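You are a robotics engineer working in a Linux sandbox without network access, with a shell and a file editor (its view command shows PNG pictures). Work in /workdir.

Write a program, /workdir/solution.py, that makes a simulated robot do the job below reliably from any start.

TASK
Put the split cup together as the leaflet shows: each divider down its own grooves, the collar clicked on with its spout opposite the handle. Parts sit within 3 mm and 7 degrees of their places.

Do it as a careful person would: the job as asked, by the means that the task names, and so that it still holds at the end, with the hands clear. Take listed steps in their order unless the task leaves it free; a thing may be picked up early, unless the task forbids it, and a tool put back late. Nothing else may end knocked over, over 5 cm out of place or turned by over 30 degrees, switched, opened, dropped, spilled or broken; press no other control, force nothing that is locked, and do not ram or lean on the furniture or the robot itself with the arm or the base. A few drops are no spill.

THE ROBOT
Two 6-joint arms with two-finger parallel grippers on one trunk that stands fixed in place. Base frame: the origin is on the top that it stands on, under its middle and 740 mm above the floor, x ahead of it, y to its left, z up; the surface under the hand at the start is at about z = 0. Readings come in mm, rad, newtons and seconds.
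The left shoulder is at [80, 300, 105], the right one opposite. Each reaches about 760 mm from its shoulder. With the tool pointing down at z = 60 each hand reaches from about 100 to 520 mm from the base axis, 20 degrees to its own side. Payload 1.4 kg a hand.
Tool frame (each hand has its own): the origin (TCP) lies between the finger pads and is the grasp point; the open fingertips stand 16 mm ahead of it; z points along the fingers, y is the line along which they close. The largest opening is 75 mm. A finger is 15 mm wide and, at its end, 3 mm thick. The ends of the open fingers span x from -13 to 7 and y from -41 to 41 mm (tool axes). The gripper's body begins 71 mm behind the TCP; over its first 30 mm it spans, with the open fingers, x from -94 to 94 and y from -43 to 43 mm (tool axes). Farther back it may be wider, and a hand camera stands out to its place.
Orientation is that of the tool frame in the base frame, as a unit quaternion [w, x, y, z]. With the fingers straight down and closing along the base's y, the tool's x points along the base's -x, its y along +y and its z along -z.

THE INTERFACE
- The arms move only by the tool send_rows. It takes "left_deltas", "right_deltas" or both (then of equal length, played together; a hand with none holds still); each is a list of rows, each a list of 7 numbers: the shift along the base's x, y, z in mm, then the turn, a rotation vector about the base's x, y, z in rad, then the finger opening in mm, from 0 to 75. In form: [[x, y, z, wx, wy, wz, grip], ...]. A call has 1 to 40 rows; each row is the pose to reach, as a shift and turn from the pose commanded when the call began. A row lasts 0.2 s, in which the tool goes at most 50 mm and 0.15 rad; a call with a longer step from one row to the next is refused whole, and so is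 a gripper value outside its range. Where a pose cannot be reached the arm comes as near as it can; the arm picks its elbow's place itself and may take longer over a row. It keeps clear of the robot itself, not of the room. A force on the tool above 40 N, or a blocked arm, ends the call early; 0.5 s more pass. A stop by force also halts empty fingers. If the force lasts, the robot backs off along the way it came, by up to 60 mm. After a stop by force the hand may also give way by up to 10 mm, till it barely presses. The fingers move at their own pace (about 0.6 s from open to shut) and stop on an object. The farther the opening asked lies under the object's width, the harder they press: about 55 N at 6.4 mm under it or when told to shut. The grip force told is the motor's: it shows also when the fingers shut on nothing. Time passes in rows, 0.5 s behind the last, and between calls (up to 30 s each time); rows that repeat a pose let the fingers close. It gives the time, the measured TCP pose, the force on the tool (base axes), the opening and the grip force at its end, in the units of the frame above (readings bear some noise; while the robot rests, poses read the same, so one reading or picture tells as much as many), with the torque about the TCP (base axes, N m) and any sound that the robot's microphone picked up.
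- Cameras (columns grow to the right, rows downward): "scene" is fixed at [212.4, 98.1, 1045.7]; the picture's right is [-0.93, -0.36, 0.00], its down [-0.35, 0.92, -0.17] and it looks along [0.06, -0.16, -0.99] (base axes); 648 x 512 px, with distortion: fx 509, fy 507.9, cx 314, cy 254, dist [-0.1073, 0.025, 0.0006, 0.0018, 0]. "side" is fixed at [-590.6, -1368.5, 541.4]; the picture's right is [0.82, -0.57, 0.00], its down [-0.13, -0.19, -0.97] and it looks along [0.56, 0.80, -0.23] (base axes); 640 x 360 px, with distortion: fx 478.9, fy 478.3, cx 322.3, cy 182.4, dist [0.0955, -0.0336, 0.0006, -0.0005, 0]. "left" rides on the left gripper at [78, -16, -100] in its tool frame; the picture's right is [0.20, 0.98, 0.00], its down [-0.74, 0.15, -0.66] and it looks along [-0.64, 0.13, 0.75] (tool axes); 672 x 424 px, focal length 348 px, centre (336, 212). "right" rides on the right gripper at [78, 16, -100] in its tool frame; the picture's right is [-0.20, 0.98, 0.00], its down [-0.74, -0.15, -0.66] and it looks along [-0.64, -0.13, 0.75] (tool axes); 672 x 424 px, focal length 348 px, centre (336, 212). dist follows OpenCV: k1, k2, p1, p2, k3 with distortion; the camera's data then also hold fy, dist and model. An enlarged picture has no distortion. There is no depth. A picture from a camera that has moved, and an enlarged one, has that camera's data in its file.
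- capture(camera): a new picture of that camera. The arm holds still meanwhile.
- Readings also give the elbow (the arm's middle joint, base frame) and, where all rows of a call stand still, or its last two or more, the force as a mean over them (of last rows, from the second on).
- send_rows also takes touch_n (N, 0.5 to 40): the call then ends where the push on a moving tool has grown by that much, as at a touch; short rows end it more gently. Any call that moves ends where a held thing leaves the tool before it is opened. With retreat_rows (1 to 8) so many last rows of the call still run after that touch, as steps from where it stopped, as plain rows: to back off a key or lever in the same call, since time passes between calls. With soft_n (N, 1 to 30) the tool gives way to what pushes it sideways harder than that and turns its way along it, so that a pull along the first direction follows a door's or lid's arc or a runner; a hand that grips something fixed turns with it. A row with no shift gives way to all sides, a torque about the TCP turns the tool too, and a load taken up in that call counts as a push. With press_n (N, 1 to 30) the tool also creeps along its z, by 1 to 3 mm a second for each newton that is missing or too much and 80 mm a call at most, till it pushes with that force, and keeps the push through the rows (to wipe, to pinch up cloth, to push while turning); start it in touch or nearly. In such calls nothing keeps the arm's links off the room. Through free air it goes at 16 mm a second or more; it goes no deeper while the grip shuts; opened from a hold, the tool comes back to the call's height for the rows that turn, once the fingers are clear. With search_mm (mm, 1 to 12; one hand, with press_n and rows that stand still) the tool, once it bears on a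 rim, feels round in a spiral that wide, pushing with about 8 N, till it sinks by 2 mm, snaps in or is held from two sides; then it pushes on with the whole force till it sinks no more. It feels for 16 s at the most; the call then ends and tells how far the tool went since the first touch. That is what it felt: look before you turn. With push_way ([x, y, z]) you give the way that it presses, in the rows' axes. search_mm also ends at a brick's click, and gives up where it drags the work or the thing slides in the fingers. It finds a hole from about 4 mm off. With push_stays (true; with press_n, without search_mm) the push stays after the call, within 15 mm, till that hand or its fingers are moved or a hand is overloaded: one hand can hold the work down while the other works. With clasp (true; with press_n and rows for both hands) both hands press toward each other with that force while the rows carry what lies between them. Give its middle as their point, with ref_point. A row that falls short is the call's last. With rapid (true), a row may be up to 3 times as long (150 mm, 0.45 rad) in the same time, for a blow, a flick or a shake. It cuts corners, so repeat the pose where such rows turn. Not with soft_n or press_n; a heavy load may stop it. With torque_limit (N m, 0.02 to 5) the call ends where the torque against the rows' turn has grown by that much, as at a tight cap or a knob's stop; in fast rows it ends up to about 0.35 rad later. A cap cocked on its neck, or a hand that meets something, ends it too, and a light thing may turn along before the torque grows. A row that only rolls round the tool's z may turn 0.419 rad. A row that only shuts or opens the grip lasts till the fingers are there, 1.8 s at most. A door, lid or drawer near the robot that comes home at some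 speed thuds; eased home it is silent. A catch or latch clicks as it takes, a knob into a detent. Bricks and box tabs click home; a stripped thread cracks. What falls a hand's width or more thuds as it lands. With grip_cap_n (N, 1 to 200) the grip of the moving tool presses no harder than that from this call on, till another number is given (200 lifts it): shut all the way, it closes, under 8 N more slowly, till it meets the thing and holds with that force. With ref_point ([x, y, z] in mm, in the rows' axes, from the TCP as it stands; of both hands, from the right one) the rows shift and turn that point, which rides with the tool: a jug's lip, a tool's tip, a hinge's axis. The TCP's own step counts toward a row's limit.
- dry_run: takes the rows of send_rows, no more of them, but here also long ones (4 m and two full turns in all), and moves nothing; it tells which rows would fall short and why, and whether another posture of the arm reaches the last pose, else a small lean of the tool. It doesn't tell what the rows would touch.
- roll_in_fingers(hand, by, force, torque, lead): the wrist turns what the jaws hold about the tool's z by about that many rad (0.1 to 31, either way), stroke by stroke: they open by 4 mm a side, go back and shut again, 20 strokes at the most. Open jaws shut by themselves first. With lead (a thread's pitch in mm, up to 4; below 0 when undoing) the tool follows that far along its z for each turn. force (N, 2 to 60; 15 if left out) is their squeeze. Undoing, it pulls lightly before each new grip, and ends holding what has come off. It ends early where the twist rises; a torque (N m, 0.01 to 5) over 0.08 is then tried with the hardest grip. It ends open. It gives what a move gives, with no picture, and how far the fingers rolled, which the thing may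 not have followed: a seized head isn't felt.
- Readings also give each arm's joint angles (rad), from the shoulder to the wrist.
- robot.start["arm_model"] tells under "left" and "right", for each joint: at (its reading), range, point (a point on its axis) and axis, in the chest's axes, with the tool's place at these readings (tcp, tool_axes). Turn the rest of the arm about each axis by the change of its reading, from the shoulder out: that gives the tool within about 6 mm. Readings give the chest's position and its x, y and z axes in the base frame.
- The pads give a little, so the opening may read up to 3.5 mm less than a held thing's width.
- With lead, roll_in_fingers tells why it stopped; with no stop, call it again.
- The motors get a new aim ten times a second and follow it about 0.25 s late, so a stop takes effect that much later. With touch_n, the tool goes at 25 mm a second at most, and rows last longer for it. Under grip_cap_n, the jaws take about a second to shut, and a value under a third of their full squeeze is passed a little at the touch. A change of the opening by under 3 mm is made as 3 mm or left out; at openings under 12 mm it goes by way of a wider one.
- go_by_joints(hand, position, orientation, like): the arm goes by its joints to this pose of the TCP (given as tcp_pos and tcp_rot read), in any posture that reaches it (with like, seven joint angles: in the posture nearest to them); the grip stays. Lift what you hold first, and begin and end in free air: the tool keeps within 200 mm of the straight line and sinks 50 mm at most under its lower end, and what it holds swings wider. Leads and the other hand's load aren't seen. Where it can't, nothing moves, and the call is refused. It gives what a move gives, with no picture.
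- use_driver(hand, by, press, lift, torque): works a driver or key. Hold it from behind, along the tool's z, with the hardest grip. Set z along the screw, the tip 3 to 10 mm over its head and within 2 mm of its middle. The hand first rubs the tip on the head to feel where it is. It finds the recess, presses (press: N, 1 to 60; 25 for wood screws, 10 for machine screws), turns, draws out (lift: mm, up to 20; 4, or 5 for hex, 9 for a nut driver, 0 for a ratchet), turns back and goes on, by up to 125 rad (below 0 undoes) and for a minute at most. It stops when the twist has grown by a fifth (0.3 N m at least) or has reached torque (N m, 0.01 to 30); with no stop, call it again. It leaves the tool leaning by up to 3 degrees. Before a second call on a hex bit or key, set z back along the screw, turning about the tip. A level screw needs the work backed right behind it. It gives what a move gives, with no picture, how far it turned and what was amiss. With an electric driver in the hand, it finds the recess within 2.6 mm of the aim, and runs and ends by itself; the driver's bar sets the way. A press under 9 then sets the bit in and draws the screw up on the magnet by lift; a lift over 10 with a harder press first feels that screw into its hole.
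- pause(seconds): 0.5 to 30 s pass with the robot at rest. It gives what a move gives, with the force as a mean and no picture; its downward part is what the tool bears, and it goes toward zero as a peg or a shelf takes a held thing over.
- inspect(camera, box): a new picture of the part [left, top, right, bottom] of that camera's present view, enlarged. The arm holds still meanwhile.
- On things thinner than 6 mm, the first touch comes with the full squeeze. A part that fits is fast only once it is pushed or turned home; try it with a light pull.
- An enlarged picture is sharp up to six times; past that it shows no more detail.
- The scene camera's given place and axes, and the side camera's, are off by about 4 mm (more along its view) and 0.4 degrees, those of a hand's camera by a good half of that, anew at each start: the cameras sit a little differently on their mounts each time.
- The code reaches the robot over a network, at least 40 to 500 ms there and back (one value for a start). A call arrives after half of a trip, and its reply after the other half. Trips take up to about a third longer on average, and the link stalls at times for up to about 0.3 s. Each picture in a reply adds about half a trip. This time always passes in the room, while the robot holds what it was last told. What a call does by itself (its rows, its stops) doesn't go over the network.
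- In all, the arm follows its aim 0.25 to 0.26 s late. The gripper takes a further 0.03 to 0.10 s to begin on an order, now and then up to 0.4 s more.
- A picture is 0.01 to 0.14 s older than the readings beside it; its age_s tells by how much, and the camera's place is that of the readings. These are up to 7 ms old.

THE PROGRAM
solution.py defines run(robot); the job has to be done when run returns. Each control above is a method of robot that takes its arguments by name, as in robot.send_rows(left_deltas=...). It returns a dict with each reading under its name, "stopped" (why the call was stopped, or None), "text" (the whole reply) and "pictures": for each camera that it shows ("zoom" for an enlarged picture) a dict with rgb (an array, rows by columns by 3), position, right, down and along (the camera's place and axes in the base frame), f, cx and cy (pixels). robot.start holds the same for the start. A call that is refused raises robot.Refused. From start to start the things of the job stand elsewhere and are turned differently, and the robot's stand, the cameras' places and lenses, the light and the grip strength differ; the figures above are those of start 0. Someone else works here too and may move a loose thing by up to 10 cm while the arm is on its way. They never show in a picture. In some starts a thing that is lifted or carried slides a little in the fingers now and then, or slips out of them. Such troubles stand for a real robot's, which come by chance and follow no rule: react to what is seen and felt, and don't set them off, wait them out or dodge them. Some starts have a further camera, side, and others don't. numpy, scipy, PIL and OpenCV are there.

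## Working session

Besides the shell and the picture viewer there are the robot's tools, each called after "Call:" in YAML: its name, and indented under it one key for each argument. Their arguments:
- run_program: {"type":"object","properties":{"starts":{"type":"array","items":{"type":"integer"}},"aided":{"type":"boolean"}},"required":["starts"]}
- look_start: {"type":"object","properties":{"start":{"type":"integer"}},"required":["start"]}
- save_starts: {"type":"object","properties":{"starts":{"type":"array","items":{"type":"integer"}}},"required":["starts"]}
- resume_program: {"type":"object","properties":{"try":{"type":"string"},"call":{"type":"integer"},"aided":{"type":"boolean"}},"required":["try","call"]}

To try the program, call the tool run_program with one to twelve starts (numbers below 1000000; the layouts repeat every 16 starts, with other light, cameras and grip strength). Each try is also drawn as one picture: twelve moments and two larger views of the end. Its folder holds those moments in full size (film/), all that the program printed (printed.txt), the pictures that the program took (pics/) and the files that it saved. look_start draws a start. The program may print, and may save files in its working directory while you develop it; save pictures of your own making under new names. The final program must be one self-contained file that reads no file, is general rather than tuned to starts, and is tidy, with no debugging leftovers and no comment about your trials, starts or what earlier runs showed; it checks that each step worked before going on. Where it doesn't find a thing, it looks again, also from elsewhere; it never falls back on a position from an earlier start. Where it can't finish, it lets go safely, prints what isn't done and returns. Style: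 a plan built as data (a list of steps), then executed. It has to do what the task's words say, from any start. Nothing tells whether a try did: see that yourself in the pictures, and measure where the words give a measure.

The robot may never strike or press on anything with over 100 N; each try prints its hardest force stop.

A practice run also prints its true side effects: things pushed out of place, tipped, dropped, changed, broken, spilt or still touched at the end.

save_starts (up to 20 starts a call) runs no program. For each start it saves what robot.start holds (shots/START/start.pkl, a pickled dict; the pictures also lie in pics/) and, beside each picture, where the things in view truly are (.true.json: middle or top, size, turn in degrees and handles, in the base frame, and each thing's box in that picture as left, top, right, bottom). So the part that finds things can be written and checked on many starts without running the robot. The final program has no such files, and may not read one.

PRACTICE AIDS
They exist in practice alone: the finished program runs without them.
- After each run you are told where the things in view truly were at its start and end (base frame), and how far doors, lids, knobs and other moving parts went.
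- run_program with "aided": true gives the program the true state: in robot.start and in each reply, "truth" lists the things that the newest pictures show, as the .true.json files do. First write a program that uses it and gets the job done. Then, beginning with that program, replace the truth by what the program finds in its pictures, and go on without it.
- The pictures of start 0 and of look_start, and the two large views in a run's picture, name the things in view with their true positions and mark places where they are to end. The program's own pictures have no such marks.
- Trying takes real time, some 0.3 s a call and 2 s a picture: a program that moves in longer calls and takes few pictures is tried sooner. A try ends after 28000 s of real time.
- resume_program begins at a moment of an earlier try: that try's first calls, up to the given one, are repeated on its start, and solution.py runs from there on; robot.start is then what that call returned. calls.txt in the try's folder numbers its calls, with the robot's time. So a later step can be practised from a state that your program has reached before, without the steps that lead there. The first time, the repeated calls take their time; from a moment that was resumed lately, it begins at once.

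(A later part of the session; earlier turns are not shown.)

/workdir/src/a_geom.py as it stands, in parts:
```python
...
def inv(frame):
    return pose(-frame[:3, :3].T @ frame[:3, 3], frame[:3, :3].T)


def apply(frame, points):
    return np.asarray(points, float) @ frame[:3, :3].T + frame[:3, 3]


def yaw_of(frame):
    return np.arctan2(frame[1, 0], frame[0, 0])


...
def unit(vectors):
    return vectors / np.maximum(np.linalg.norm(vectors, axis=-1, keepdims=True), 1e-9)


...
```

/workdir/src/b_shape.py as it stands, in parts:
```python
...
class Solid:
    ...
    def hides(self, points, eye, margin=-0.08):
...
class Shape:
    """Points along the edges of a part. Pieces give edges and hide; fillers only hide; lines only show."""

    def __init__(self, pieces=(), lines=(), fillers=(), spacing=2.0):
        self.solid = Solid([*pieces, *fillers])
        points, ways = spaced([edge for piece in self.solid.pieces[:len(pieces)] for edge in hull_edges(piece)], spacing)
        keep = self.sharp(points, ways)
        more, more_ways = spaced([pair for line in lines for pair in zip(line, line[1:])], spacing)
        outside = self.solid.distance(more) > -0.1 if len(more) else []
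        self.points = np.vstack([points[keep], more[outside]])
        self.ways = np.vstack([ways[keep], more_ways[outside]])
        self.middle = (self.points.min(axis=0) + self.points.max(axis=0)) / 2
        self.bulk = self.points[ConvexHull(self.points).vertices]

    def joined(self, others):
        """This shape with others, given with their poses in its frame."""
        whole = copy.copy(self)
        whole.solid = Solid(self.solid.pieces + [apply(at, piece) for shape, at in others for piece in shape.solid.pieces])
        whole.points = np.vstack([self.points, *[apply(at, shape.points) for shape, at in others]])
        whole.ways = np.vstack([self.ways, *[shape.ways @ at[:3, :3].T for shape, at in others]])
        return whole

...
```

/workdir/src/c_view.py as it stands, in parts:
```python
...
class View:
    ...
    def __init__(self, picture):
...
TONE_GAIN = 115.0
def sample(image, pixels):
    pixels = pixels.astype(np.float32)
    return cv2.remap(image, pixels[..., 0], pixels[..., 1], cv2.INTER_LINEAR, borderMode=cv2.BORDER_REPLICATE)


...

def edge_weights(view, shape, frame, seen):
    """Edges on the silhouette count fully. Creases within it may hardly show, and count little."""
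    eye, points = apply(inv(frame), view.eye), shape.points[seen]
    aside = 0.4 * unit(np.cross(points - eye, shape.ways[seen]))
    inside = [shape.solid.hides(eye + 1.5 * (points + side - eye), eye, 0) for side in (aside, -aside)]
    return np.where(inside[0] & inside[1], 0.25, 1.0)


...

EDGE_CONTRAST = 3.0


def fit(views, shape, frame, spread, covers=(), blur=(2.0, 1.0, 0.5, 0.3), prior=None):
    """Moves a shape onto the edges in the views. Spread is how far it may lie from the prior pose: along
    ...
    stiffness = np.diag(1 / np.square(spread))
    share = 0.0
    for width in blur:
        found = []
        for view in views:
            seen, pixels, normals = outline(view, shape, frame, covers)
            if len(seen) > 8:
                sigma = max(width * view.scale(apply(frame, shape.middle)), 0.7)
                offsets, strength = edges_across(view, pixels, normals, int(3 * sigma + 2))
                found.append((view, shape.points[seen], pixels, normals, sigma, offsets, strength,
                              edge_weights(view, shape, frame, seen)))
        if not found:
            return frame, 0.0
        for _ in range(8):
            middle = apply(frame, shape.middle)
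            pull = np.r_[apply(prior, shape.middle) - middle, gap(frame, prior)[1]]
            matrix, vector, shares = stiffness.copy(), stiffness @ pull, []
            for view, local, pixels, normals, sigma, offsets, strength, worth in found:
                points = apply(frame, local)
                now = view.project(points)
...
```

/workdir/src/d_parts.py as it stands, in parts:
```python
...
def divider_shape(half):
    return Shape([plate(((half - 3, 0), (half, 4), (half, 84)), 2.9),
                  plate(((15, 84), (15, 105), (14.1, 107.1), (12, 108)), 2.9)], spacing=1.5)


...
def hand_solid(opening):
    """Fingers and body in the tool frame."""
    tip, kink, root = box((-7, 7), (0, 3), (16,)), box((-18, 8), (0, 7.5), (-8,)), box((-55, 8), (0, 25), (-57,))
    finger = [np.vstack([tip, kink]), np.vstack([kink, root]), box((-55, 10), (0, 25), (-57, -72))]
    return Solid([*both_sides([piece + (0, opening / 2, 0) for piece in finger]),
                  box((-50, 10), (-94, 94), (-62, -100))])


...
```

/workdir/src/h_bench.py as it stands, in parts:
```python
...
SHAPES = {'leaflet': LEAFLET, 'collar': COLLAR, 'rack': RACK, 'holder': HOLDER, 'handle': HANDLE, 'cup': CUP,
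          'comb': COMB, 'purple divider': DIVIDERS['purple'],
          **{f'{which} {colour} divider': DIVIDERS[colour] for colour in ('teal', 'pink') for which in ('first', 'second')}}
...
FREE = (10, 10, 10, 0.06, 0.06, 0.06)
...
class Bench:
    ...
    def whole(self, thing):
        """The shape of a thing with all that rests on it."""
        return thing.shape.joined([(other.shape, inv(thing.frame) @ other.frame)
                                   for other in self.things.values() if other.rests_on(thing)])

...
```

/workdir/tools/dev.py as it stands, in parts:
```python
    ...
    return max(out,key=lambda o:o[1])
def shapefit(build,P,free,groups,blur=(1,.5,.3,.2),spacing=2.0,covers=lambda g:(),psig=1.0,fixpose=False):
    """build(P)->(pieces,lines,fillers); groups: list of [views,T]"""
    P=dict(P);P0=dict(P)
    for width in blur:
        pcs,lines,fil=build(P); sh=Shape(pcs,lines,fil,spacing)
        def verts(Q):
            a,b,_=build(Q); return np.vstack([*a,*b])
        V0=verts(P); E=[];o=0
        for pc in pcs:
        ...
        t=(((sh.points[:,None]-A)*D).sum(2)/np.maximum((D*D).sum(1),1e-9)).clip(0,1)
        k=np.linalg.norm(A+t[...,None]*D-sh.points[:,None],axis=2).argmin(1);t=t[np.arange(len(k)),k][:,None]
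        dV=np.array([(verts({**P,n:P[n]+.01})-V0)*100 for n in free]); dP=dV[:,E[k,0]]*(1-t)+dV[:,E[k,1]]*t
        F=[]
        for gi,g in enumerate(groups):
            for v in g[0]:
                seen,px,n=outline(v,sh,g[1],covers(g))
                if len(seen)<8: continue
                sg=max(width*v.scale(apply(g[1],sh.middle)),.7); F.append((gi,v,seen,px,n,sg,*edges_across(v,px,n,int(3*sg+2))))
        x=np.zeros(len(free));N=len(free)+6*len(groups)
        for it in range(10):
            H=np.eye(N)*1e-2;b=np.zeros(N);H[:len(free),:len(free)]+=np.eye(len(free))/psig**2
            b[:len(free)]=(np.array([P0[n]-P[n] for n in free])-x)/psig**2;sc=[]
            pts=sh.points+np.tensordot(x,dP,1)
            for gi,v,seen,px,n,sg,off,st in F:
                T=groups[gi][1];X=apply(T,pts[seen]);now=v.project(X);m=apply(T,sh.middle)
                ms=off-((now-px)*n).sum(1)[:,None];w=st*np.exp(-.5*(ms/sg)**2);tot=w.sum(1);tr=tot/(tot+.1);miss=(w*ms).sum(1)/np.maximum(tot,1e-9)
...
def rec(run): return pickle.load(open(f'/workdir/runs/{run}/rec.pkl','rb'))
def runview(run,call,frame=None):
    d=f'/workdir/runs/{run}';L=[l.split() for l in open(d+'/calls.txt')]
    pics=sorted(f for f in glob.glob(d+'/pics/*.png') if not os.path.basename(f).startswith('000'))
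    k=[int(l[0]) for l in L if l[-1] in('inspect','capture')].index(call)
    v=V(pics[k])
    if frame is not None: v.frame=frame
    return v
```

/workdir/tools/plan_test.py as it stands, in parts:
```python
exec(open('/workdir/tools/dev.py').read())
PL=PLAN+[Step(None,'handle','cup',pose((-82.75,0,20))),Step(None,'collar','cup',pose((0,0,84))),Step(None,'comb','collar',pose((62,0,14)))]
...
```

View /workdir/runs/011_start0/film.png

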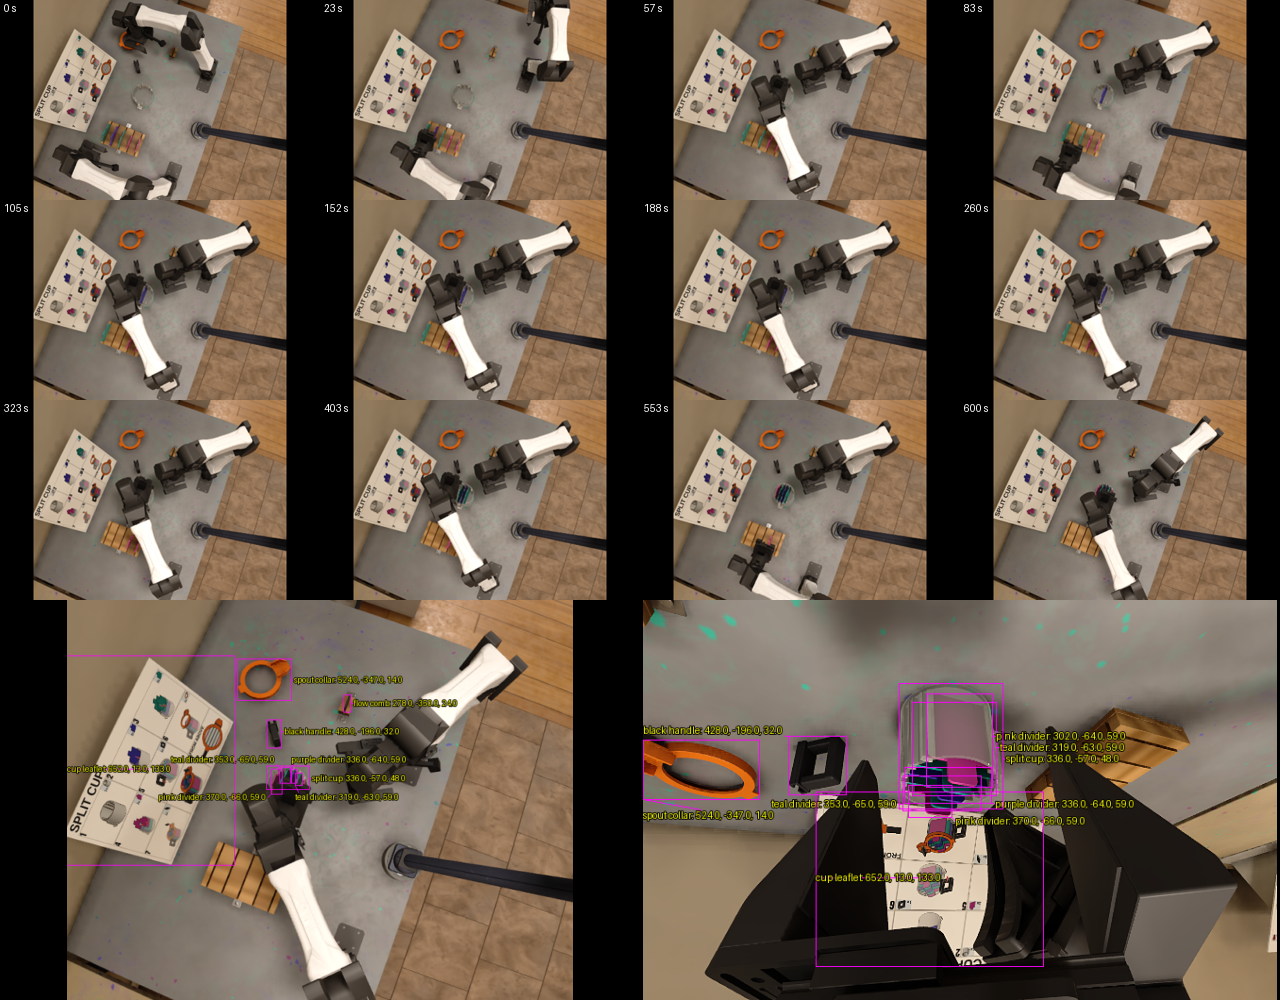

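```bash
cd /workdir; head -c 9000 runs/011_start0/printed.txt; echo; head -40 runs/011_start0/calls.txt | cut -c1-100
```

```text
#3 find leaflet True last share 0.90 [654.7  20.9   0. ] y-90.2 t[0. 0.]
#4 find collar True last share 0.89 [ 533.8 -331.3   -0. ] y-129.8 t[ 0. -0.]
#5 find rack True last share 0.82 [358.7 187.4  -0. ] y-89.8 t[ 0. -0.]
#6 find holder True last share 0.91 [ 281.4 -344.1   -0. ] y-179.3 t[-0. -0.]
#7 find handle True last share 0.91 [ 430.7 -189.7   -0. ] y-54.1 t[0. 0.]
#8 find cup True last share 0.84 [339.7 -53.4  -0. ] y-89.7 t[ 0. -0.]
rack: [('purple di', 42, -1.7), ('first tea', 0, -1.7), ('second te', 84, -1.7), ('first pin', -83, -1.8), ('second pi', -41, -1.8)]
#9 t=19 CHOOSE purple divider: left lee 11 w 3 pitch 45 bearing 0 final True to [339.7 -53.4   5.2] y-89.7 t[ 0. -0.]
  #11 travel left -> [396.3 227.5 148.1] off [ 0.8 -1.1 -0.5] 
  #12 left sees rack share 0.82 hand off [ 1.1 11.4  1. ] [ 0.3 -0.3  0. ]
  #14 left sees rack share 0.81 hand off [-0.3  0.3 -0.6] [ 0.   0.2 -0.1]
  #20 travel right -> [ 216.3 -142.2  206.1] off [-0.4  0.1  0.9] 
  #21 right sees cup share 0.66 hand off [ 5.9 -3.5 -2.4] [-2.5  2.4 -1.1]
  #23 travel left -> [338.1 -48.7 221.3] off [ 1.  -0.4 -0.4] 
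  #24 right sees cup share 0.75 thing moved [ 0.   0.2 -0. ] [ 0. -0. -0.]
  held purple divider share 0.84 tool-in-part [ -1.3  -2.1 108.1] pitch 46.7 w 2.1 F [-3.1  3.6 -1.2]
  #27 ease left miss 0.5
  #28 right sees cup share 0.74 thing moved [ 0.4 -0.  -0. ] [ 0. -0. -0.]
  held purple divider share 0.84 tool-in-part [ -2.6  -1.  109.2] pitch 46.8 w 2.1 F [ 5.7 -4.3  4. ]
    at 96: aside 1.7 above -1.2 rel [ 1.1 -1.2 94.8] y0.1 t[0.1 0.1] ERR [ 0.9  1.3 -0.5] yaw 0.1 tilts 0,0
  #34 ease left miss 1.1
  #35 right sees cup share 0.74 thing moved [ 0. -0. -0.] [ 0. -0.  0.]
  held purple divider share 0.85 tool-in-part [ -1.4  -3.  108.9] pitch 46.8 w 2.1 F [ 4.8 -3.8  3. ]
    at 96: aside 1.7 above -0.3 rel [-1.2  1.2 95.7] y-0.0 t[-0.2  0.1] ERR [ 1.3  0.8 -0.6] yaw -0.0 tilts 0,0
  #41 ease left miss 1.3
  #42 right sees cup share 0.74 thing moved [-0.3  0.1 -0. ] [ 0.  0. -0.]
  held purple divider share 0.84 tool-in-part [ -2.4  -1.1 109.3] pitch 46.8 w 2.1 F [ 4.3 -4.4  3.7]
    at 96: aside 2.2 above -0.9 rel [ 2.  -0.8 95.1] y-0.1 t[-0.2 -0.2] ERR [ 1.   0.7 -1.2] yaw -0.1 tilts 0,0
  #48 ease left miss 0.9
  #49 right sees cup share 0.74 thing moved [ 0.1  0.  -0. ] [ 0. -0. -0.]
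  held purple divider share 0.83 tool-in-part [ -2.8  -1.  109.3] pitch 46.9 w 2.1 F [ 3.2 -3.3  1.7]
    at 96: aside 0.5 above -0.8 rel [ 0.2 -0.4 95.2] y-0.1 t[0.1 0.1] ERR [ 0.7  1.2 -1.1] yaw -0.1 tilts 0,0
  #52 right sees cup share 0.74 thing moved [ 0.2  0.1 -0. ] [ 0.  -0.  -0.1]
  held purple divider share 0.85 tool-in-part [ -2.2  -0.9 108.9] pitch 46.8 w 2.1 F [ 2.9 -3.4  1.8]
    at 72: aside 1.5 above -0.5 rel [-0.8  1.1 71.5] y-0.1 t[-0.2 -0.3] ERR [ 0.9  0.5 -0.8] yaw -0.1 tilts 0,0
  #55 right sees cup share 0.73 thing moved [ 0.1 -0.  -0. ] [0.  0.  0.1]
  held purple divider share 0.83 tool-in-part [ -1.3  -1.9 108.6] pitch 46.6 w 2.1 F [ 2.2 -2.   1.4]
    at 40: aside 0.8 above 1.6 rel [-0.4  0.6 41.6] y-0.2 t[-0.1 -0.3] ERR [ 0.3 -0.  -0.7] yaw -0.2 tilts 0,0
  #58 right sees cup share 0.75 thing moved [ 0.1  0.1 -0. ] [0.  0.  0.1]
  held purple divider share 0.89 tool-in-part [ -1.2  -1.1 107.3] pitch 46.2 w 2.1 F [1.6 0.1 2.7]
    at 2: aside 1.7 above 3.7 rel [ 1.4 -0.4  5.7] y-0.7 t[-0.8 -0.7] ERR [-1.  -1.2  0.4] yaw -0.7 tilts 0,0
#61 t=151 CHOOSE first teal divider: left lee 11 w 3 pitch 45 bearing 0 final True to [357.4 -53.    5.1] y-89.8 t[ 0. -0.]
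  #63 travel left -> [356.1 227.3 150.6] off [-1.  -0.8 -3. ] 
  #64 left sees rack share 0.81 hand off [-0.3 -2.6  0.4] [ 0.  -0.2 -0.4]
  #69 right sees cup share 0.74 thing moved [ 0.3 -0.2  0. ] [-0.  -0.  -0.1]
  #71 travel left -> [355.2 -49.7 221.3] off [ 1.6 -0.9 -0.6] 
  #72 right sees cup share 0.74 thing moved [-0.  -0.1 -0. ] [-0.  -0.  -0.1]
  held first teal divider share 0.83 tool-in-part [ -0.2  -2.1 111.1] pitch 45.5 w 2.1 F [-3.7  3.5 -2.8]
  #75 ease left miss 0.7
  #76 right sees cup share 0.75 thing moved [ 0.   0.1 -0. ] [-0. -0.  0.]
  held first teal divider share 0.83 tool-in-part [ -1.5   0.1 112.8] pitch 45.7 w 2.1 F [ 3.3 -3.5  2.2]
    at 96: aside 2.4 above -1.8 rel [ 0.5 -2.4 94.2] y-0.0 t[0.3 0.2] ERR [ 0.9  0.7 -0.1] yaw -0.0 tilts 0,0
  #82 ease left miss 2.7
  #83 right sees cup share 0.75 thing moved [-0.1 -0.1 -0. ] [-0. -0.  0.]
  held first teal divider share 0.83 tool-in-part [ -1.4   0.1 111.7] pitch 45.7 w 2.1 F [ 3.4 -3.   2. ]
    at 96: aside 1.0 above 3.4 rel [ 0.2 -1.  99.4] y-0.0 t[-0.2  0.1] ERR [ 0.1  0.5 -0.9] yaw -0.0 tilts 0,0
  #89 ease left miss 0.8
  #90 right sees cup share 0.75 thing moved [ 0.2 -0.  -0. ] [-0. -0. -0.]
  held first teal divider share 0.83 tool-in-part [  0.   -1.9 112. ] pitch 45.6 w 2.1 F [ 3.  -1.7  0.8]
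    at 96: aside 2.6 above 0.2 rel [-1.5  2.  96.2] y0.2 t[ 0.2 -0.1] ERR [ 0.9  0.8 -0.1] yaw 0.2 tilts 0,0
  #96 ease left miss 0.9
  #97 right sees cup share 0.75 thing moved [-0.  -0.1 -0. ] [-0. -0. -0.]
  held first teal divider share 0.83 tool-in-part [ -2.5   1.2 109.9] pitch 45.2 w 2.1 F [ 4.4 -3.6  3.5]
    at 96: aside 7.3 above 2.1 rel [ 3.5 -5.6 98.1] y-1.1 t[-0.4  1.2] ERR [-1.4 -0.6  1.8] yaw -0.1 tilts 0,0
  #103 ease left miss 2.5
  #104 right sees cup share 0.75 thing moved [ 0.2 -0.   0. ] [-0. -0. -0.]
  held first teal divider share 0.83 tool-in-part [ -0.1  -1.9 111.9] pitch 45.8 w 2.1 F [ 0.3  0.  -1.1]
    at 96: aside 8.3 above -3.6 rel [-4.3  6.2 92.4] y1.2 t[ 0.8 -1. ] ERR [ 0.2  1.1 -0.9] yaw 0.2 tilts 1,0
  #107 right sees cup share 0.76 thing moved [-0.  -0.1 -0. ] [-0. -0. -0.]
  held first teal divider share 0.82 tool-in-part [  0.2  -2.2 112.3] pitch 45.6 w 2.1 F [ 4.2 -2.3  2.2]
    at 72: aside 0.6 above 0.9 rel [-0.1  0.5 72.9] y0.1 t[-0.2 -0.4] ERR [ 0.1 -0.3 -0.4] yaw 0.1 tilts 0,0
  #110 right sees cup share 0.76 thing moved [-0.3  0.   0. ] [-0.  -0.  -0.2]
  held first teal divider share 0.85 tool-in-part [ -1.5   1.  110.7] pitch 45.4 w 2.1 F [ 1.3 -1.3  0.6]
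    at 40: aside 3.7 above 2.9 rel [ 1.9 -2.5 42.9] y-0.8 t[-0.4  0.3] ERR [-1.3 -2.   0.6] yaw -0.8 tilts 0,0
  #113 right sees cup share 0.76 thing moved [ 0.1 -0.1  0. ] [-0.  -0.   0.2]
  held first teal divider share 0.90 tool-in-part [ -0.8   0.4 110. ] pitch 45.0 w 2.1 F [-0.1  0.1  0.9]
    at 2: aside 3.4 above 4.5 rel [ 2.1 -2.4  6.5] y-0.4 t[-0.9  0.4] ERR [-1.9 -1.8  1.2] yaw -0.4 tilts 0,0
  #116 right sees cup share 0.75 thing moved [-0.1 -0.1 -0. ] [-0.  -0.   0.2]
  held first teal divider share 0.84 tool-in-part [ -0.4  -1.9 111.5] pitch 45.7 w 2.1 F [-3.8  2.9 -3.5]
  #122 ease left miss 0.4
  #123 right sees cup share 0.75 thing moved [-0. -0. -0.] [-0. -0. -0.]
  held first teal divider share 0.85 tool-in-part [ -0.9  -0.9 110.4] pitch 45.4 w 2.1 F [ 3.9 -2.5  3.5]
    at 96: aside 2.2 above 1.2 rel [ 0.8 -1.7 97.2] y-0.5 t[-0.1  0.6] ERR [-1.1 -1.2  0.9] yaw -0.5 tilts 0,0
  #125 ease left miss 0.5
  #126 right sees cup share 0.75 thing moved [ 0. -0. -0.] [-0. -0. -0.]
  held first teal divider share 0.80 tool-in-part [ -2.9   2.  107.4] pitch 44.5 w 2.1 F [ 3.5 -3.9  2.3]
    at 96: aside 8.9 above 3.3 rel [ 4.  -6.8 99.3] y-1.6 t[-1.4  1.8] ERR [-3.  -2.2  4. ] yaw -1.6 tilts 0,0
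  #132 ease left miss 0.6
  #133 right sees cup share 0.75 thing moved [ 0.1 -0.3 -0.1] [-0. -0. -0.]
  held first teal divider share 0.83 tool-in-part [ -0.5  -3.1 112.7] pitch 45.8 w 2.1 F [ 3.9 -2.8  3. ]
    at 96: aside 12.9 above -5.1 rel [-5.9  9.8 90.9] y2.2 t[ 1.4 -2.3] ERR [ 1.6  0.1 -1.4] yaw 0.2 tilts 3,0
  #139 ease left miss 2.4
  #140 right sees cup share 0.75 thing moved [ 0.1  0.  -0. ] [-0. -0.  0.]
  held first teal divider share 0.82 tool-in-part [ -0.6  -2.5 112.5] pitch 45.7 w 2.1 F [ 4.3 -2.5  2.6]
    at 96: aside 0.7 above -2.0 rel [-0.4 -0.5 94. ] y-0.0 t[0.2 0.1] ERR [ 0.6 -0.3 -1.3] yaw -0.0 tilts 0,0
  #143 right sees cup share 0.76 thing moved [-0.1 -0.1 -0. ] [-0.  -0.  -0.1]
  held first teal divider share 0.83 tool-in-part [ -0.3  -2.2 113.1] pitch 45.6 w 2.1 F [ 5.7 -5.7  3.2]
    at 72: aside 0.9 above 2.1 rel [ 0.5  0.8 74.1] y0.0 t[-0.3 -0.4] ERR [ 1.4  0.3 -1.2] yaw 0.0 tilts 0,0
  #146 right sees cup share 0.77 thing moved [-0.1 -0.1 -0. ] [-0.  -0.  -0.1]
  held first teal divider share 0.85 tool-in-part [ -1.2  -0.7 112.3] pitch 45.5 w 2.1 F [ 3.6 -3.   1.3]
    at 40: aside 1.2 above 4.9 rel [ 1.1 -0.3 44.9] y-0.2 t[-0.5 -0.2] ERR [ 0.5 -0.3 -0.4] yaw -0.2 tilts 1,0
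  #149 right sees cup share 0.76 thing moved [-0.2 -0.2 -0. ] [ 0.  -0.  -0.2]
  held first teal divider share 0.84 tool-in-part [ -1.9  -0.7 111.4] pitch 45.7 w 2.1 F [-7.   5.1 -5.6]
  #154 ease left miss 0.6
  #155 right sees cup share 0.75 thing moved [ 0. -0. -0.] [ 0. -0. -0.]
  held first teal divider share 0.84 tool-in-part [ -1.   -1.1 110.2] pitch 45.3 w 2.1 F [ 3.6 -1.6  2.7]
    at 96: aside 1.7 above 0.8 rel [-0.3 -1.1 96.8] y-0.8 t[-0.4  0.9] ERR [-0.3 -1.   1.5] yaw 0.2 tilts 0,0

1 3.6 s send_rows
2 8.1 s send_rows
3 8.2 s capture
4 8.6 s inspect
5 9.4 s inspect
6 9.9 s inspect
7 10.3 s inspect
8 10.8 s inspect
9 11.2 s inspect
10 11.9 s dry_run
11 16.9 s send_rows
12 17.0 s inspect
13 18.5 s send_rows
14 18.6 s inspect
15 20.3 s send_rows
16 21.5 s send_rows
17 22.6 s send_rows
18 24.4 s send_rows
19 25.0 s dry_run
20 29.2 s send_rows
21 29.3 s inspect
22 30.2 s dry_run
23 34.2 s send_rows
24 34.3 s inspect
25 35.0 s inspect
26 36.8 s send_rows
27 38.5 s send_rows
28 38.6 s inspect
29 39.3 s inspect
30 41.1 s send_rows
31 42.8 s send_rows
32 44.4 s send_rows
33 46.1 s send_rows
34 47.7 s send_rows
35 47.8 s inspect
36 48.5 s inspect
37 50.4 s send_rows
38 52.0 s send_rows
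39 53.6 s send_rows
40 55.3 s send_rows
```

```bash
cd /workdir; ls runs/011_start0/o0[29]*.jpg runs/011_start0/o1[02]*; python3 tools/mont.py v/m.png 2 0.62 runs/011_start0/o024.jpg runs/011_start0/o025.jpg runs/011_start0/o098.jpg runs/011_start0/o127.jpg; cat tools/mont.py
```

```text
runs/011_start0/o021.jpg
runs/011_start0/o024.jpg
runs/011_start0/o025.jpg
runs/011_start0/o028.jpg
runs/011_start0/o029.jpg
runs/011_start0/o090.jpg
runs/011_start0/o091.jpg
runs/011_start0/o097.jpg
runs/011_start0/o098.jpg
runs/011_start0/o104.jpg
runs/011_start0/o105.jpg
runs/011_start0/o107.jpg
runs/011_start0/o108.jpg
runs/011_start0/o123.jpg
runs/011_start0/o124.jpg
runs/011_start0/o126.jpg
runs/011_start0/o127.jpg
import sys
from PIL import Image, ImageDraw
def mont(files,out,cols=2,scale=1.0,rot=0,labels=True):
    ims=[Image.open(f).convert('RGB') for f in files]
    if rot: ims=[i.rotate(rot,expand=True,resample=Image.BICUBIC) for i in ims]
    if scale!=1: ims=[i.resize((int(i.width*scale),int(i.height*scale)),Image.LANCZOS) for i in ims]
    w=max(i.width for i in ims);h=max(i.height for i in ims)
    rows=(len(ims)+cols-1)//cols
    M=Image.new('RGB',(w*cols,h*rows))
    for k,i in enumerate(ims):
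        if labels: ImageDraw.Draw(i).text((3,3),'/'.join(files[k].split('/')[-3::2]),fill=(255,255,0))
        M.paste(i,((k%cols)*w,(k//cols)*h))
    M.save(out)
if __name__=='__main__':
    out=sys.argv[1];cols=int(sys.argv[2]);scale=float(sys.argv[3])
    mont(sys.argv[4:],out,cols,scale)
```

View /workdir/v/m.png

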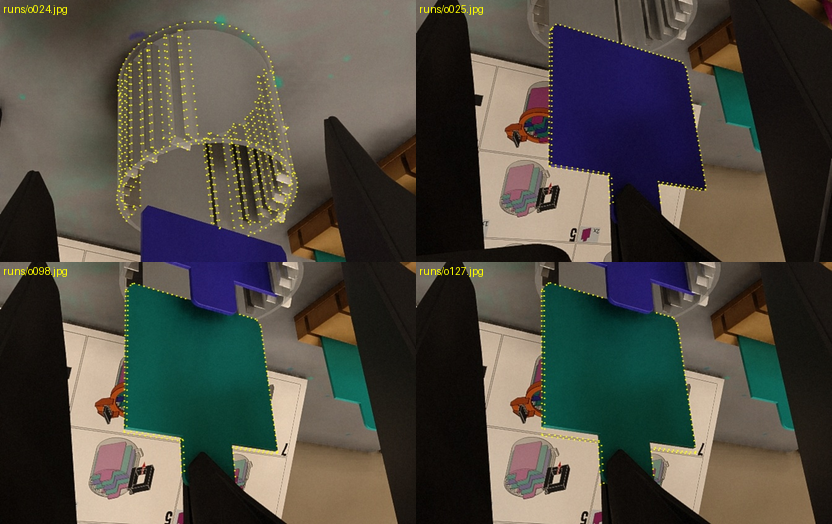

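```bash
cd /workdir; cp -r src src_ctx2; python3 - <<'E'
import re
s=open('src/c_view.py').read()
a=s.index('def edge_weights'); b=s.index('EDGE_CONTRAST = 3.0')
s=s[:a]+'''def filled_sides(view, shape, frame, seen):
    """For each edge point, whether the shape shows ahead of its normal and behind it."""
    eye, points = apply(inv(frame), view.eye), shape.points[seen]
    aside = 0.4 * unit(np.cross(points - eye, shape.ways[seen]))
    return [shape.solid.hides(eye + 1.5 * (points + side - eye), eye, 0) for side in (aside, -aside)]


def profiles(view, pixels, normals, reach):
    """The colours along each normal, from reach pixels behind its point to as many ahead."""
    lines = pixels[:, None] + np.arange(-reach, reach + 1)[None, :, None] * normals[:, None]
    along = np.c_[normals[:, 1], -normals[:, 0]]
    return np.mean([sample(view.tones, lines + k * along[:, None]) for k in (-3, -1.5, 0, 1.5, 3)], axis=0)


def edges_across(profile):
    """Offsets and strengths of the steps in colour along each profile, leaving out two pixels at each end."""
    steps = (profile[:, 2:] - profile[:, :-2]) / 2
    slope, contrast = np.linalg.norm(steps, axis=2), np.linalg.norm(steps / profile[:, 1:-1], axis=2)[:, 1:-1] * TONE_GAIN
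    before, here, after = slope[:, :-2], slope[:, 1:-1], slope[:, 2:]
    peak = (here > before) & (here >= after)
    fine = 0.5 * (before - after) / np.minimum(before - 2 * here + after, -1e-6)
    strength = np.where(peak, contrast ** 2 / (contrast ** 2 + EDGE_CONTRAST ** 2), 0)
    return np.arange(peak.shape[1]) - peak.shape[1] // 2 + np.where(peak, fine, 0), strength ** 2


def paint_match(profile, ahead, behind):
    """For a part of one colour: how well the two sides of each step agree with where that colour has to be."""
    light = np.log(profile).mean(axis=2, keepdims=True)
    colours = np.dstack([np.log(profile) - light, light])
    middle = colours.shape[1] // 2
    paint = np.median(np.vstack([colours[ahead, middle + 4], colours[behind, middle - 4]]), axis=0)
    vivid = np.linalg.norm(paint[:3])
    like = np.exp(-np.square((colours - paint) / [*[0.15 + 0.4 * vivid] * 3, 0.7 + 1.5 * vivid]).sum(axis=2) ** 2)
    return np.prod([np.where(filled[:, None], side, 1 - 0.9 * side)
                    for filled, side in ((ahead, like[:, 4:]), (behind, like[:, :-4]))], axis=0)


'''+s[b:]
s=s.replace('''                offsets, strength = edges_across(view, pixels, normals, int(3 * sigma + 2))
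                found.append((view, shape.points[seen], pixels, normals, sigma, offsets, strength,
                              edge_weights(view, shape, frame, seen)))
''','''                profile = profiles(view, pixels, normals, int(3 * sigma + 4))
                (offsets, strength), (ahead, behind) = edges_across(profile), filled_sides(view, shape, frame, seen)
                if shape.plain:
                    strength *= paint_match(profile, ahead, behind)
                found.append((view, shape.points[seen], pixels, normals, sigma, offsets, strength,
                              np.where(ahead & behind, CREASE_WORTH, 1.0)))
''')
s=s.replace('EDGE_CONTRAST = 3.0','EDGE_CONTRAST = 3.0\nCREASE_WORTH = 0.25')
open('src/c_view.py','w').write(s)
s=open('src/b_shape.py').read()
s=s.replace('''def __init__(self, pieces=(), lines=(), fillers=(), spacing=2.0):
        self.solid''','''def __init__(self, pieces=(), lines=(), fillers=(), spacing=2.0, plain=False):
        self.plain = plain
        self.solid''')
s=s.replace("        whole = copy.copy(self)\n","        whole = copy.copy(self)\n        whole.plain = self.plain and not others\n")
open('src/b_shape.py','w').write(s)
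s=open('src/d_parts.py').read()
s=s.replace("(12, 108)), 2.9)], spacing=1.5)","(12, 108)), 2.9)], spacing=1.5, plain=True)")
open('src/d_parts.py','w').write(s)
s=open('tools/dev.py').read()
s=s.replace("F.append((gi,v,seen,px,n,sg,*edges_across(v,px,n,int(3*sg+2))))","pr=profiles(v,px,n,int(3*sg+4));of_,st_=edges_across(pr);fs=filled_sides(v,sh,g[1],seen);F.append((gi,v,seen,px,n,sg,of_,st_*(paint_match(pr,*fs) if plain else 1)))")
s=s.replace("psig=1.0,fixpose=False)","psig=1.0,plain=False)")
open('tools/dev.py','w').write(s)
E
cat > /tmp/t1.py <<'E'
exec(open('/workdir/tools/dev.py').read())
R=rec('011_start0'); H=[r for r in R if r['kind']=='held']
import sys
prev=None
for r in H:
    vs=[runview('011_start0',c,f) for c,f in zip(r['calls'],r['views'])]
    if r['frame'][2,3]<90: continue
    sh=SHAPES[r['part']]
    if prev!=r['part']: print(r['part']);off=inv(r['hand'])@r['frame'];prev=r['part']
    cov=[(hand_solid(r['width']),r['hand'],2.0)]
    T,s=fit(vs[:1],sh,r['hand']@off,FREE,cov)
    foot=lambda F:apply(inv(off)@inv(r['hand'])@F,(0,0,0))
    print(r['calls'],'old',foot(r['frame']),'new',foot(T),f'{s:.2f}')
E
python3 /tmp/t1.py
```

```text
purple divider
[25] old [-0.  0.  0.] new [-0.05  0.06 -0.06] 0.82
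[29] old [ 1.1  -1.28 -1.15] new [ 1.07 -1.25 -1.18] 0.82
[36] old [-0.13  0.74 -0.85] new [-0.16  0.79 -0.89] 0.83
[43] old [ 0.93 -1.21 -1.24] new [ 0.87 -1.16 -1.28] 0.82
[50] old [ 1.18 -1.35 -1.21] new [ 1.13 -1.32 -1.25] 0.80
first teal divider
[73] old [0. 0. 0.] new [-0.07  0.07 -0.06] 0.76
[77] old [ 0.95 -2.42 -1.77] new [ 0.88 -2.37 -1.81] 0.69
[84] old [ 0.83 -2.47 -0.65] new [ 0.82 -2.47 -0.67] 0.76
[91] old [-0.42 -0.48 -0.94] new [-0.49 -0.41 -1.  ] 0.76
[98] old [ 3.02 -5.32  1.22] new [ 1.37 -2.52 -1.04] 0.68
[105] old [-0.56 -0.51 -0.85] new [-0.61 -0.46 -0.91] 0.76
[117] old [ 0.01 -0.31 -0.39] new [-0.16 -0.22 -0.47] 0.72
[124] old [ 0.93 -2.36  0.72] new [-0.34 -0.17 -0.95] 0.73
[127] old [ 4.73 -8.86  3.99] new [ 0.93 -2.52 -1.12] 0.68
[134] old [-0.07  0.66 -1.59] new [-0.17  0.71 -1.63] 0.71
[141] old [ 0.03 -0.05 -1.47] new [ 0.01 -0.03 -1.47] 0.68
[150] old [ 1.42 -1.37 -0.34] new [ 1.27 -1.25 -0.45] 0.74
[156] old [ 1.37 -2.71  0.84] new [-0.16 -0.21 -0.96] 0.73
[163] old [-0.1  -0.12 -1.06] new [-0.14 -0.09 -1.07] 0.71
[170] old [-0.11 -0.09 -1.27] new [-0.22 -0.01 -1.33] 0.75
[179] old [-0.22  0.27 -0.76] new [-0.27  0.3  -0.78] 0.71
[186] old [ 1.37 -2.19  0.67] new [-0.12  0.27 -1.16] 0.74
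[193] old [ 2.67 -3.92  0.34] new [ 1.53 -2.01 -1.21] 0.77
[200] old [ 1.71 -1.78 -2.32] new [ 1.56 -1.57 -2.31] 0.75
[207] old [ 0.01 -0.   -1.14] new [-0.03  0.08 -1.21] 0.76
[214] old [ 1.51 -1.81 -1.17] new [ 1.48 -1.79 -1.18] 0.68
second teal divider
[237] old [ 0.  0. -0.] new [-0.02 -0.01  0.01] 0.77
[244] old [ 1.65 -2.28 -1.34] new [ 1.6  -2.23 -1.38] 0.79
[251] old [ 1.33 -2.18 -0.49] new [ 1.29 -2.16 -0.52] 0.79
[263] old [ 0.14  0.05 -0.2 ] new [ 0.09  0.09 -0.23] 0.75
[266] old [ 0.03 -0.09 -1.17] new [-0.05 -0.05 -1.21] 0.78
first pink divider
[289] old [ 0. -0.  0.] new [-0.07  0.13 -0.1 ] 0.80
[293] old [ 1.26 -1.5  -0.91] new [ 1.27 -1.5  -0.91] 0.74
[300] old [-0.08  0.35 -1.11] new [-0.1   0.43 -1.14] 0.74
[307] old [ 1.17 -1.51 -1.18] new [ 1.17 -1.48 -1.2 ] 0.74
[314] old [-0.18 -0.08 -0.82] new [-0.2  -0.04 -0.88] 0.81
[318] old [ 1.4  -1.55 -0.98] new [ 1.37 -1.48 -1.03] 0.76
[324] old [ 2.1  -0.69  0.6 ] new [ 2.04 -0.57  0.51] 0.80
[330] old [ 1.32 -1.57 -1.37] new [ 1.33 -1.56 -1.37] 0.74
[337] old [-0.34  0.19 -0.73] new [-0.41  0.29 -0.8 ] 0.81
[344] old [-0.47  0.14 -1.12] new [-0.51  0.21 -1.18] 0.82
[351] old [-0.22  0.3  -1.01] new [-0.28  0.39 -1.01] 0.75
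[363] old [ 0.1  -1.11 -0.05] new [ 0.04 -1.02 -0.12] 0.81
[369] old [ 0.63 -1.4  -1.18] new [ 0.6  -1.37 -1.21] 0.74
[376] old [-0.93  0.29 -1.41] new [-1.05  0.54 -1.3 ] 0.80
[379] old [ 0.51 -1.89 -0.95] new [ 0.48 -1.83 -1.  ] 0.76
[384] old [ 0.79 -1.73 -1.59] new [ 0.75 -1.65 -1.63] 0.74
[393] old [-0.8   0.04 -0.18] new [-0.86  0.1  -0.23] 0.84
[400] old [-1.01  0.23 -1.19] new [-1.15  0.5  -1.11] 0.81
[404] old [ 0.57 -1.57 -1.42] new [ 0.56 -1.56 -1.43] 0.75
[411] old [ 0.74 -1.88 -0.59] new [ 0.72 -1.83 -0.63] 0.75
second pink divider
[437] old [-0.  0.  0.] new [-0.04  0.1  -0.07] 0.80
[443] old [ 0.94 -1.77 -0.88] new [ 0.89 -1.7  -0.94] 0.79
[450] old [ 1.13 -1.95 -0.72] new [ 1.1  -1.9  -0.77] 0.79
```

```bash
cd /workdir
ls -l --time-style=full-iso runs/008_start*/calls.txt runs/008_start16/pics | cut -c30- | head -24
cat > /tmp/t2.py <<'E'
exec(open('/workdir/tools/dev.py').read())
R=rec('011_start0')
prev=None
for r in R:
    if r['kind']=='bearings' and r['thing']=='cup': cup=r['frame']
    if r['kind']!='held': continue
    vs=[runview('011_start0',c,f) for c,f in zip(r['calls'],r['views'])]
    sh=SHAPES[r['part']]
    cov=[(hand_solid(r['width']),r['hand'],2.0)]
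    if prev!=r['part']: print(r['part']);off=inv(r['hand'])@r['frame'];prev=r['part']
    if r['frame'][2,3]>90:
        T,s=fit(vs[:1],sh,r['hand']@off,FREE,cov);off=inv(r['hand'])@T;continue
    o=f"{r['calls']} z{r['frame'][2,3]:.0f}"
    for sp in (FREE,(.3,.3,.3,.003,.003,.003),(.1,.1,.1,.001,.001,.001)):
        T,s=fit(vs[:1],sh,r['hand']@off,sp,cov)
        F=inv(cup)@T
        o+=f" | {F[:3,3].round(1)} y{np.degrees(yaw_of(F)):.1f} {s:.2f}"
    print(o)
E
python3 /tmp/t2.py
```

```text
 1970-01-01 00:00:00.000000000 +0000 runs/008_start16/calls.txt
 1970-01-01 00:00:00.000000000 +0000 runs/008_start17/calls.txt
 1970-01-01 00:00:00.000000000 +0000 runs/008_start18/calls.txt
 1970-01-01 00:00:00.000000000 +0000 runs/008_start19/calls.txt
 1970-01-01 00:00:00.000000000 +0000 runs/008_start20/calls.txt
 1970-01-01 00:00:00.000000000 +0000 runs/008_start21/calls.txt
 1970-01-01 00:00:00.000000000 +0000 runs/008_start22/calls.txt
 1970-01-01 00:00:00.000000000 +0000 runs/008_start23/calls.txt



92 1970-01-01 00:00:00.000000000 +0000 000_left.json
84 1970-01-01 00:00:00.000000000 +0000 000_left.png
96 1970-01-01 00:00:00.000000000 +0000 000_right.json
30 1970-01-01 00:00:00.000000000 +0000 000_right.png
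73 1970-01-01 00:00:00.000000000 +0000 000_scene.json
69 1970-01-01 00:00:00.000000000 +0000 000_scene.png
75 1970-01-01 00:00:00.000000000 +0000 000_side.json
25 1970-01-01 00:00:00.000000000 +0000 000_side.png
73 1970-01-01 00:00:00.000000000 +0000 004_scene.json
26 1970-01-01 00:00:00.000000000 +0000 004_scene.png
96 1970-01-01 00:00:00.000000000 +0000 005_zoom.json
12 1970-01-01 00:00:00.000000000 +0000 005_zoom.png
97 1970-01-01 00:00:00.000000000 +0000 006_zoom.json
purple divider
[53] z77 | [-0.9  1.2 76.6] y-0.1 0.74 | [-0.9  1.2 76.6] y-0.1 0.74 | [-0.8  1.2 76.5] y-0.1 0.73
[56] z47 | [ 3.   0.  46.9] y-2.8 0.48 | [-0.2  0.2 47.1] y-0.2 0.51 | [ 0.  -0.2 46.9] y-0.2 0.46
[59] z11 | [ 5.4 -9.4 22.4] y1.8 0.26 | [2.2 0.2 9.7] y-0.1 0.28 | [ 1.5 -1.4  8.9] y-0.3 0.17
first teal divider
[108] z78 | [-0.1 17.6 78.1] y0.1 0.61 | [-0.  17.4 78.3] y-0.0 0.60 | [-0.  17.3 78.3] y-0.0 0.63
[111] z48 | [ 2.7 13.1 48.6] y-1.2 0.31 | [-0.4 18.2 46.5] y0.2 0.28 | [-0.4 18.4 46.7] y0.1 0.17
[114] z12 | [ 0.8 17.5 17.7] y1.2 0.19 | [-0.3 18.5  9.8] y0.6 0.15 | [-0.3 18.4  9.7] y0.6 0.15
[144] z79 | [ 0.4 17.9 79.2] y0.1 0.64 | [ 0.4 17.7 79.3] y0.0 0.63 | [ 0.5 17.6 79.5] y0.1 0.63
[147] z50 | [ 1.2 16.4 50.2] y-0.3 0.41 | [-0.  18.4 49.3] y0.2 0.25 | [-0.  18.5 49.6] y0.3 0.21
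[173] z76 | [ 0.5 17.8 76.1] y0.0 0.64 | [ 0.7 17.5 76.4] y-0.1 0.61 | [ 0.8 17.5 76.4] y-0.1 0.62
[176] z49 | [ 1.  17.  43.8] y0.1 0.27 | [ 0.5 17.6 43.5] y0.3 0.26 | [ 0.6 17.8 43.6] y0.3 0.14
[217] z78 | [ 0.  17.6 78.7] y-0.0 0.63 | [ 0.1 17.5 78.9] y-0.1 0.62 | [ 0.1 17.4 78.9] y-0.0 0.62
[220] z48 | [ 2.  13.7 48.8] y-0.7 0.36 | [ 0.7 15.9 48.2] y-0.1 0.39 | [ 0.9 15.8 48.1] y0.1 0.39
[223] z10 | [ 8.6  8.2 25.3] y-0.6 0.22 | [ 2.1 15.7 11.4] y0.0 0.17 | [ 2.3 15.8 11.4] y0.0 0.16
second teal divider
[254] z78 | [ -0.4 -16.8  78.4] y0.0 0.67 | [ -0.  -17.3  78.8] y-0.1 0.70 | [  0.1 -17.5  79. ] y-0.1 0.70
[257] z45 | [  6.9 -26.5  57.2] y3.3 0.17 | [  0.4 -17.6  46.3] y0.0 0.19 | [  0.3 -17.3  47. ] y0.1 0.14
[260] z8 | [  2.9 -18.2  14.4] y4.3 0.26 | [  2.8 -17.6  12.6] y-0.1 0.23 | [  2.4 -19.1  12. ] y0.1 0.07
[269] z77 | [  0.2 -17.   77.6] y-0.3 0.68 | [  0.  -16.8  77.4] y-0.2 0.68 | [  0.  -16.7  77.3] y-0.2 0.70
[272] z44 | [  5.7 -20.6  49. ] y-0.1 0.19 | [ -0.6 -15.6  43.6] y0.5 0.30 | [ -0.7 -15.4  43.8] y0.5 0.16
[275] z9 | [  4.2 -24.5  22. ] y2.8 0.24 | [ -0.8 -15.2   9. ] y0.2 0.18 | [ -0.9 -15.    9.2] y0.3 0.16
first pink divider
[321] z75 | [-0.5 35.3 77.3] y0.2 0.65 | [-0.3 35.1 77.6] y0.0 0.65 | [-0.3 35.1 77.8] y0.0 0.65
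[354] z76 | [ 1.  35.1 76.9] y-0.1 0.65 | [ 1.  35.1 77. ] y-0.1 0.66 | [ 0.9 35.3 77.3] y-0.2 0.64
[357] z45 | [-0.2 36.7 45.5] y0.4 0.37 | [ 1.  34.9 46.3] y-0.2 0.37 | [ 1.  35.1 46.8] y-0.2 0.30
[360] z8 | [ 4.  27.8 19.5] y1.6 0.18 | [-0.3 36.6 12.6] y-0.1 0.14 | [-0.  36.5 12.4] y-0.1 0.13
[387] z75 | [-3.7 41.4 74.1] y2.0 0.64 | [ 0.1 35.  76.1] y-0.2 0.64 | [ 0.2 34.8 75.9] y-0.3 0.60
[390] z42 | [-0.7 37.4 42.7] y0.4 0.41 | [ 1.7 33.8 44.6] y-0.8 0.40 | [ 1.9 33.8 44.4] y-0.7 0.38
[414] z76 | [-0.5 35.2 77. ] y0.1 0.65 | [-0.  34.6 77.6] y-0.1 0.65 | [ 0.  34.7 78.5] y0.0 0.49
[417] z47 | [ 1.2 33.7 47.8] y-0.4 0.39 | [ 2.1 32.8 48.8] y-0.6 0.43 | [ 2.8 32.7 48.6] y-0.4 0.24
[420] z10 | [ 5.1 31.  16. ] y2.3 0.18 | [ 3.7 33.3 11.7] y-0.3 0.14 | [ 3.5 33.  11.6] y-0.3 0.11
second pink divider
[453] z74 | [ -6.6 -19.4  73. ] y4.8 0.61 | [ -0.4 -33.7  75.1] y-0.2 0.56 | [ -0.3 -33.8  75.4] y-0.2 0.54
[456] z43 | [  9.9 -45.   54.5] y-1.4 0.19 | [  3.2 -34.3  44.1] y-0.2 0.27 | [  2.8 -34.5  44. ] y-0.3 0.21
[459, 461] z9 | [ -3.5 -39.3   0.5] y-3.1 0.31 | [ -5.3 -35.8   3.1] y-1.3 0.26 | [ -6.3 -36.5   3.3] y-1.0 0.20
```

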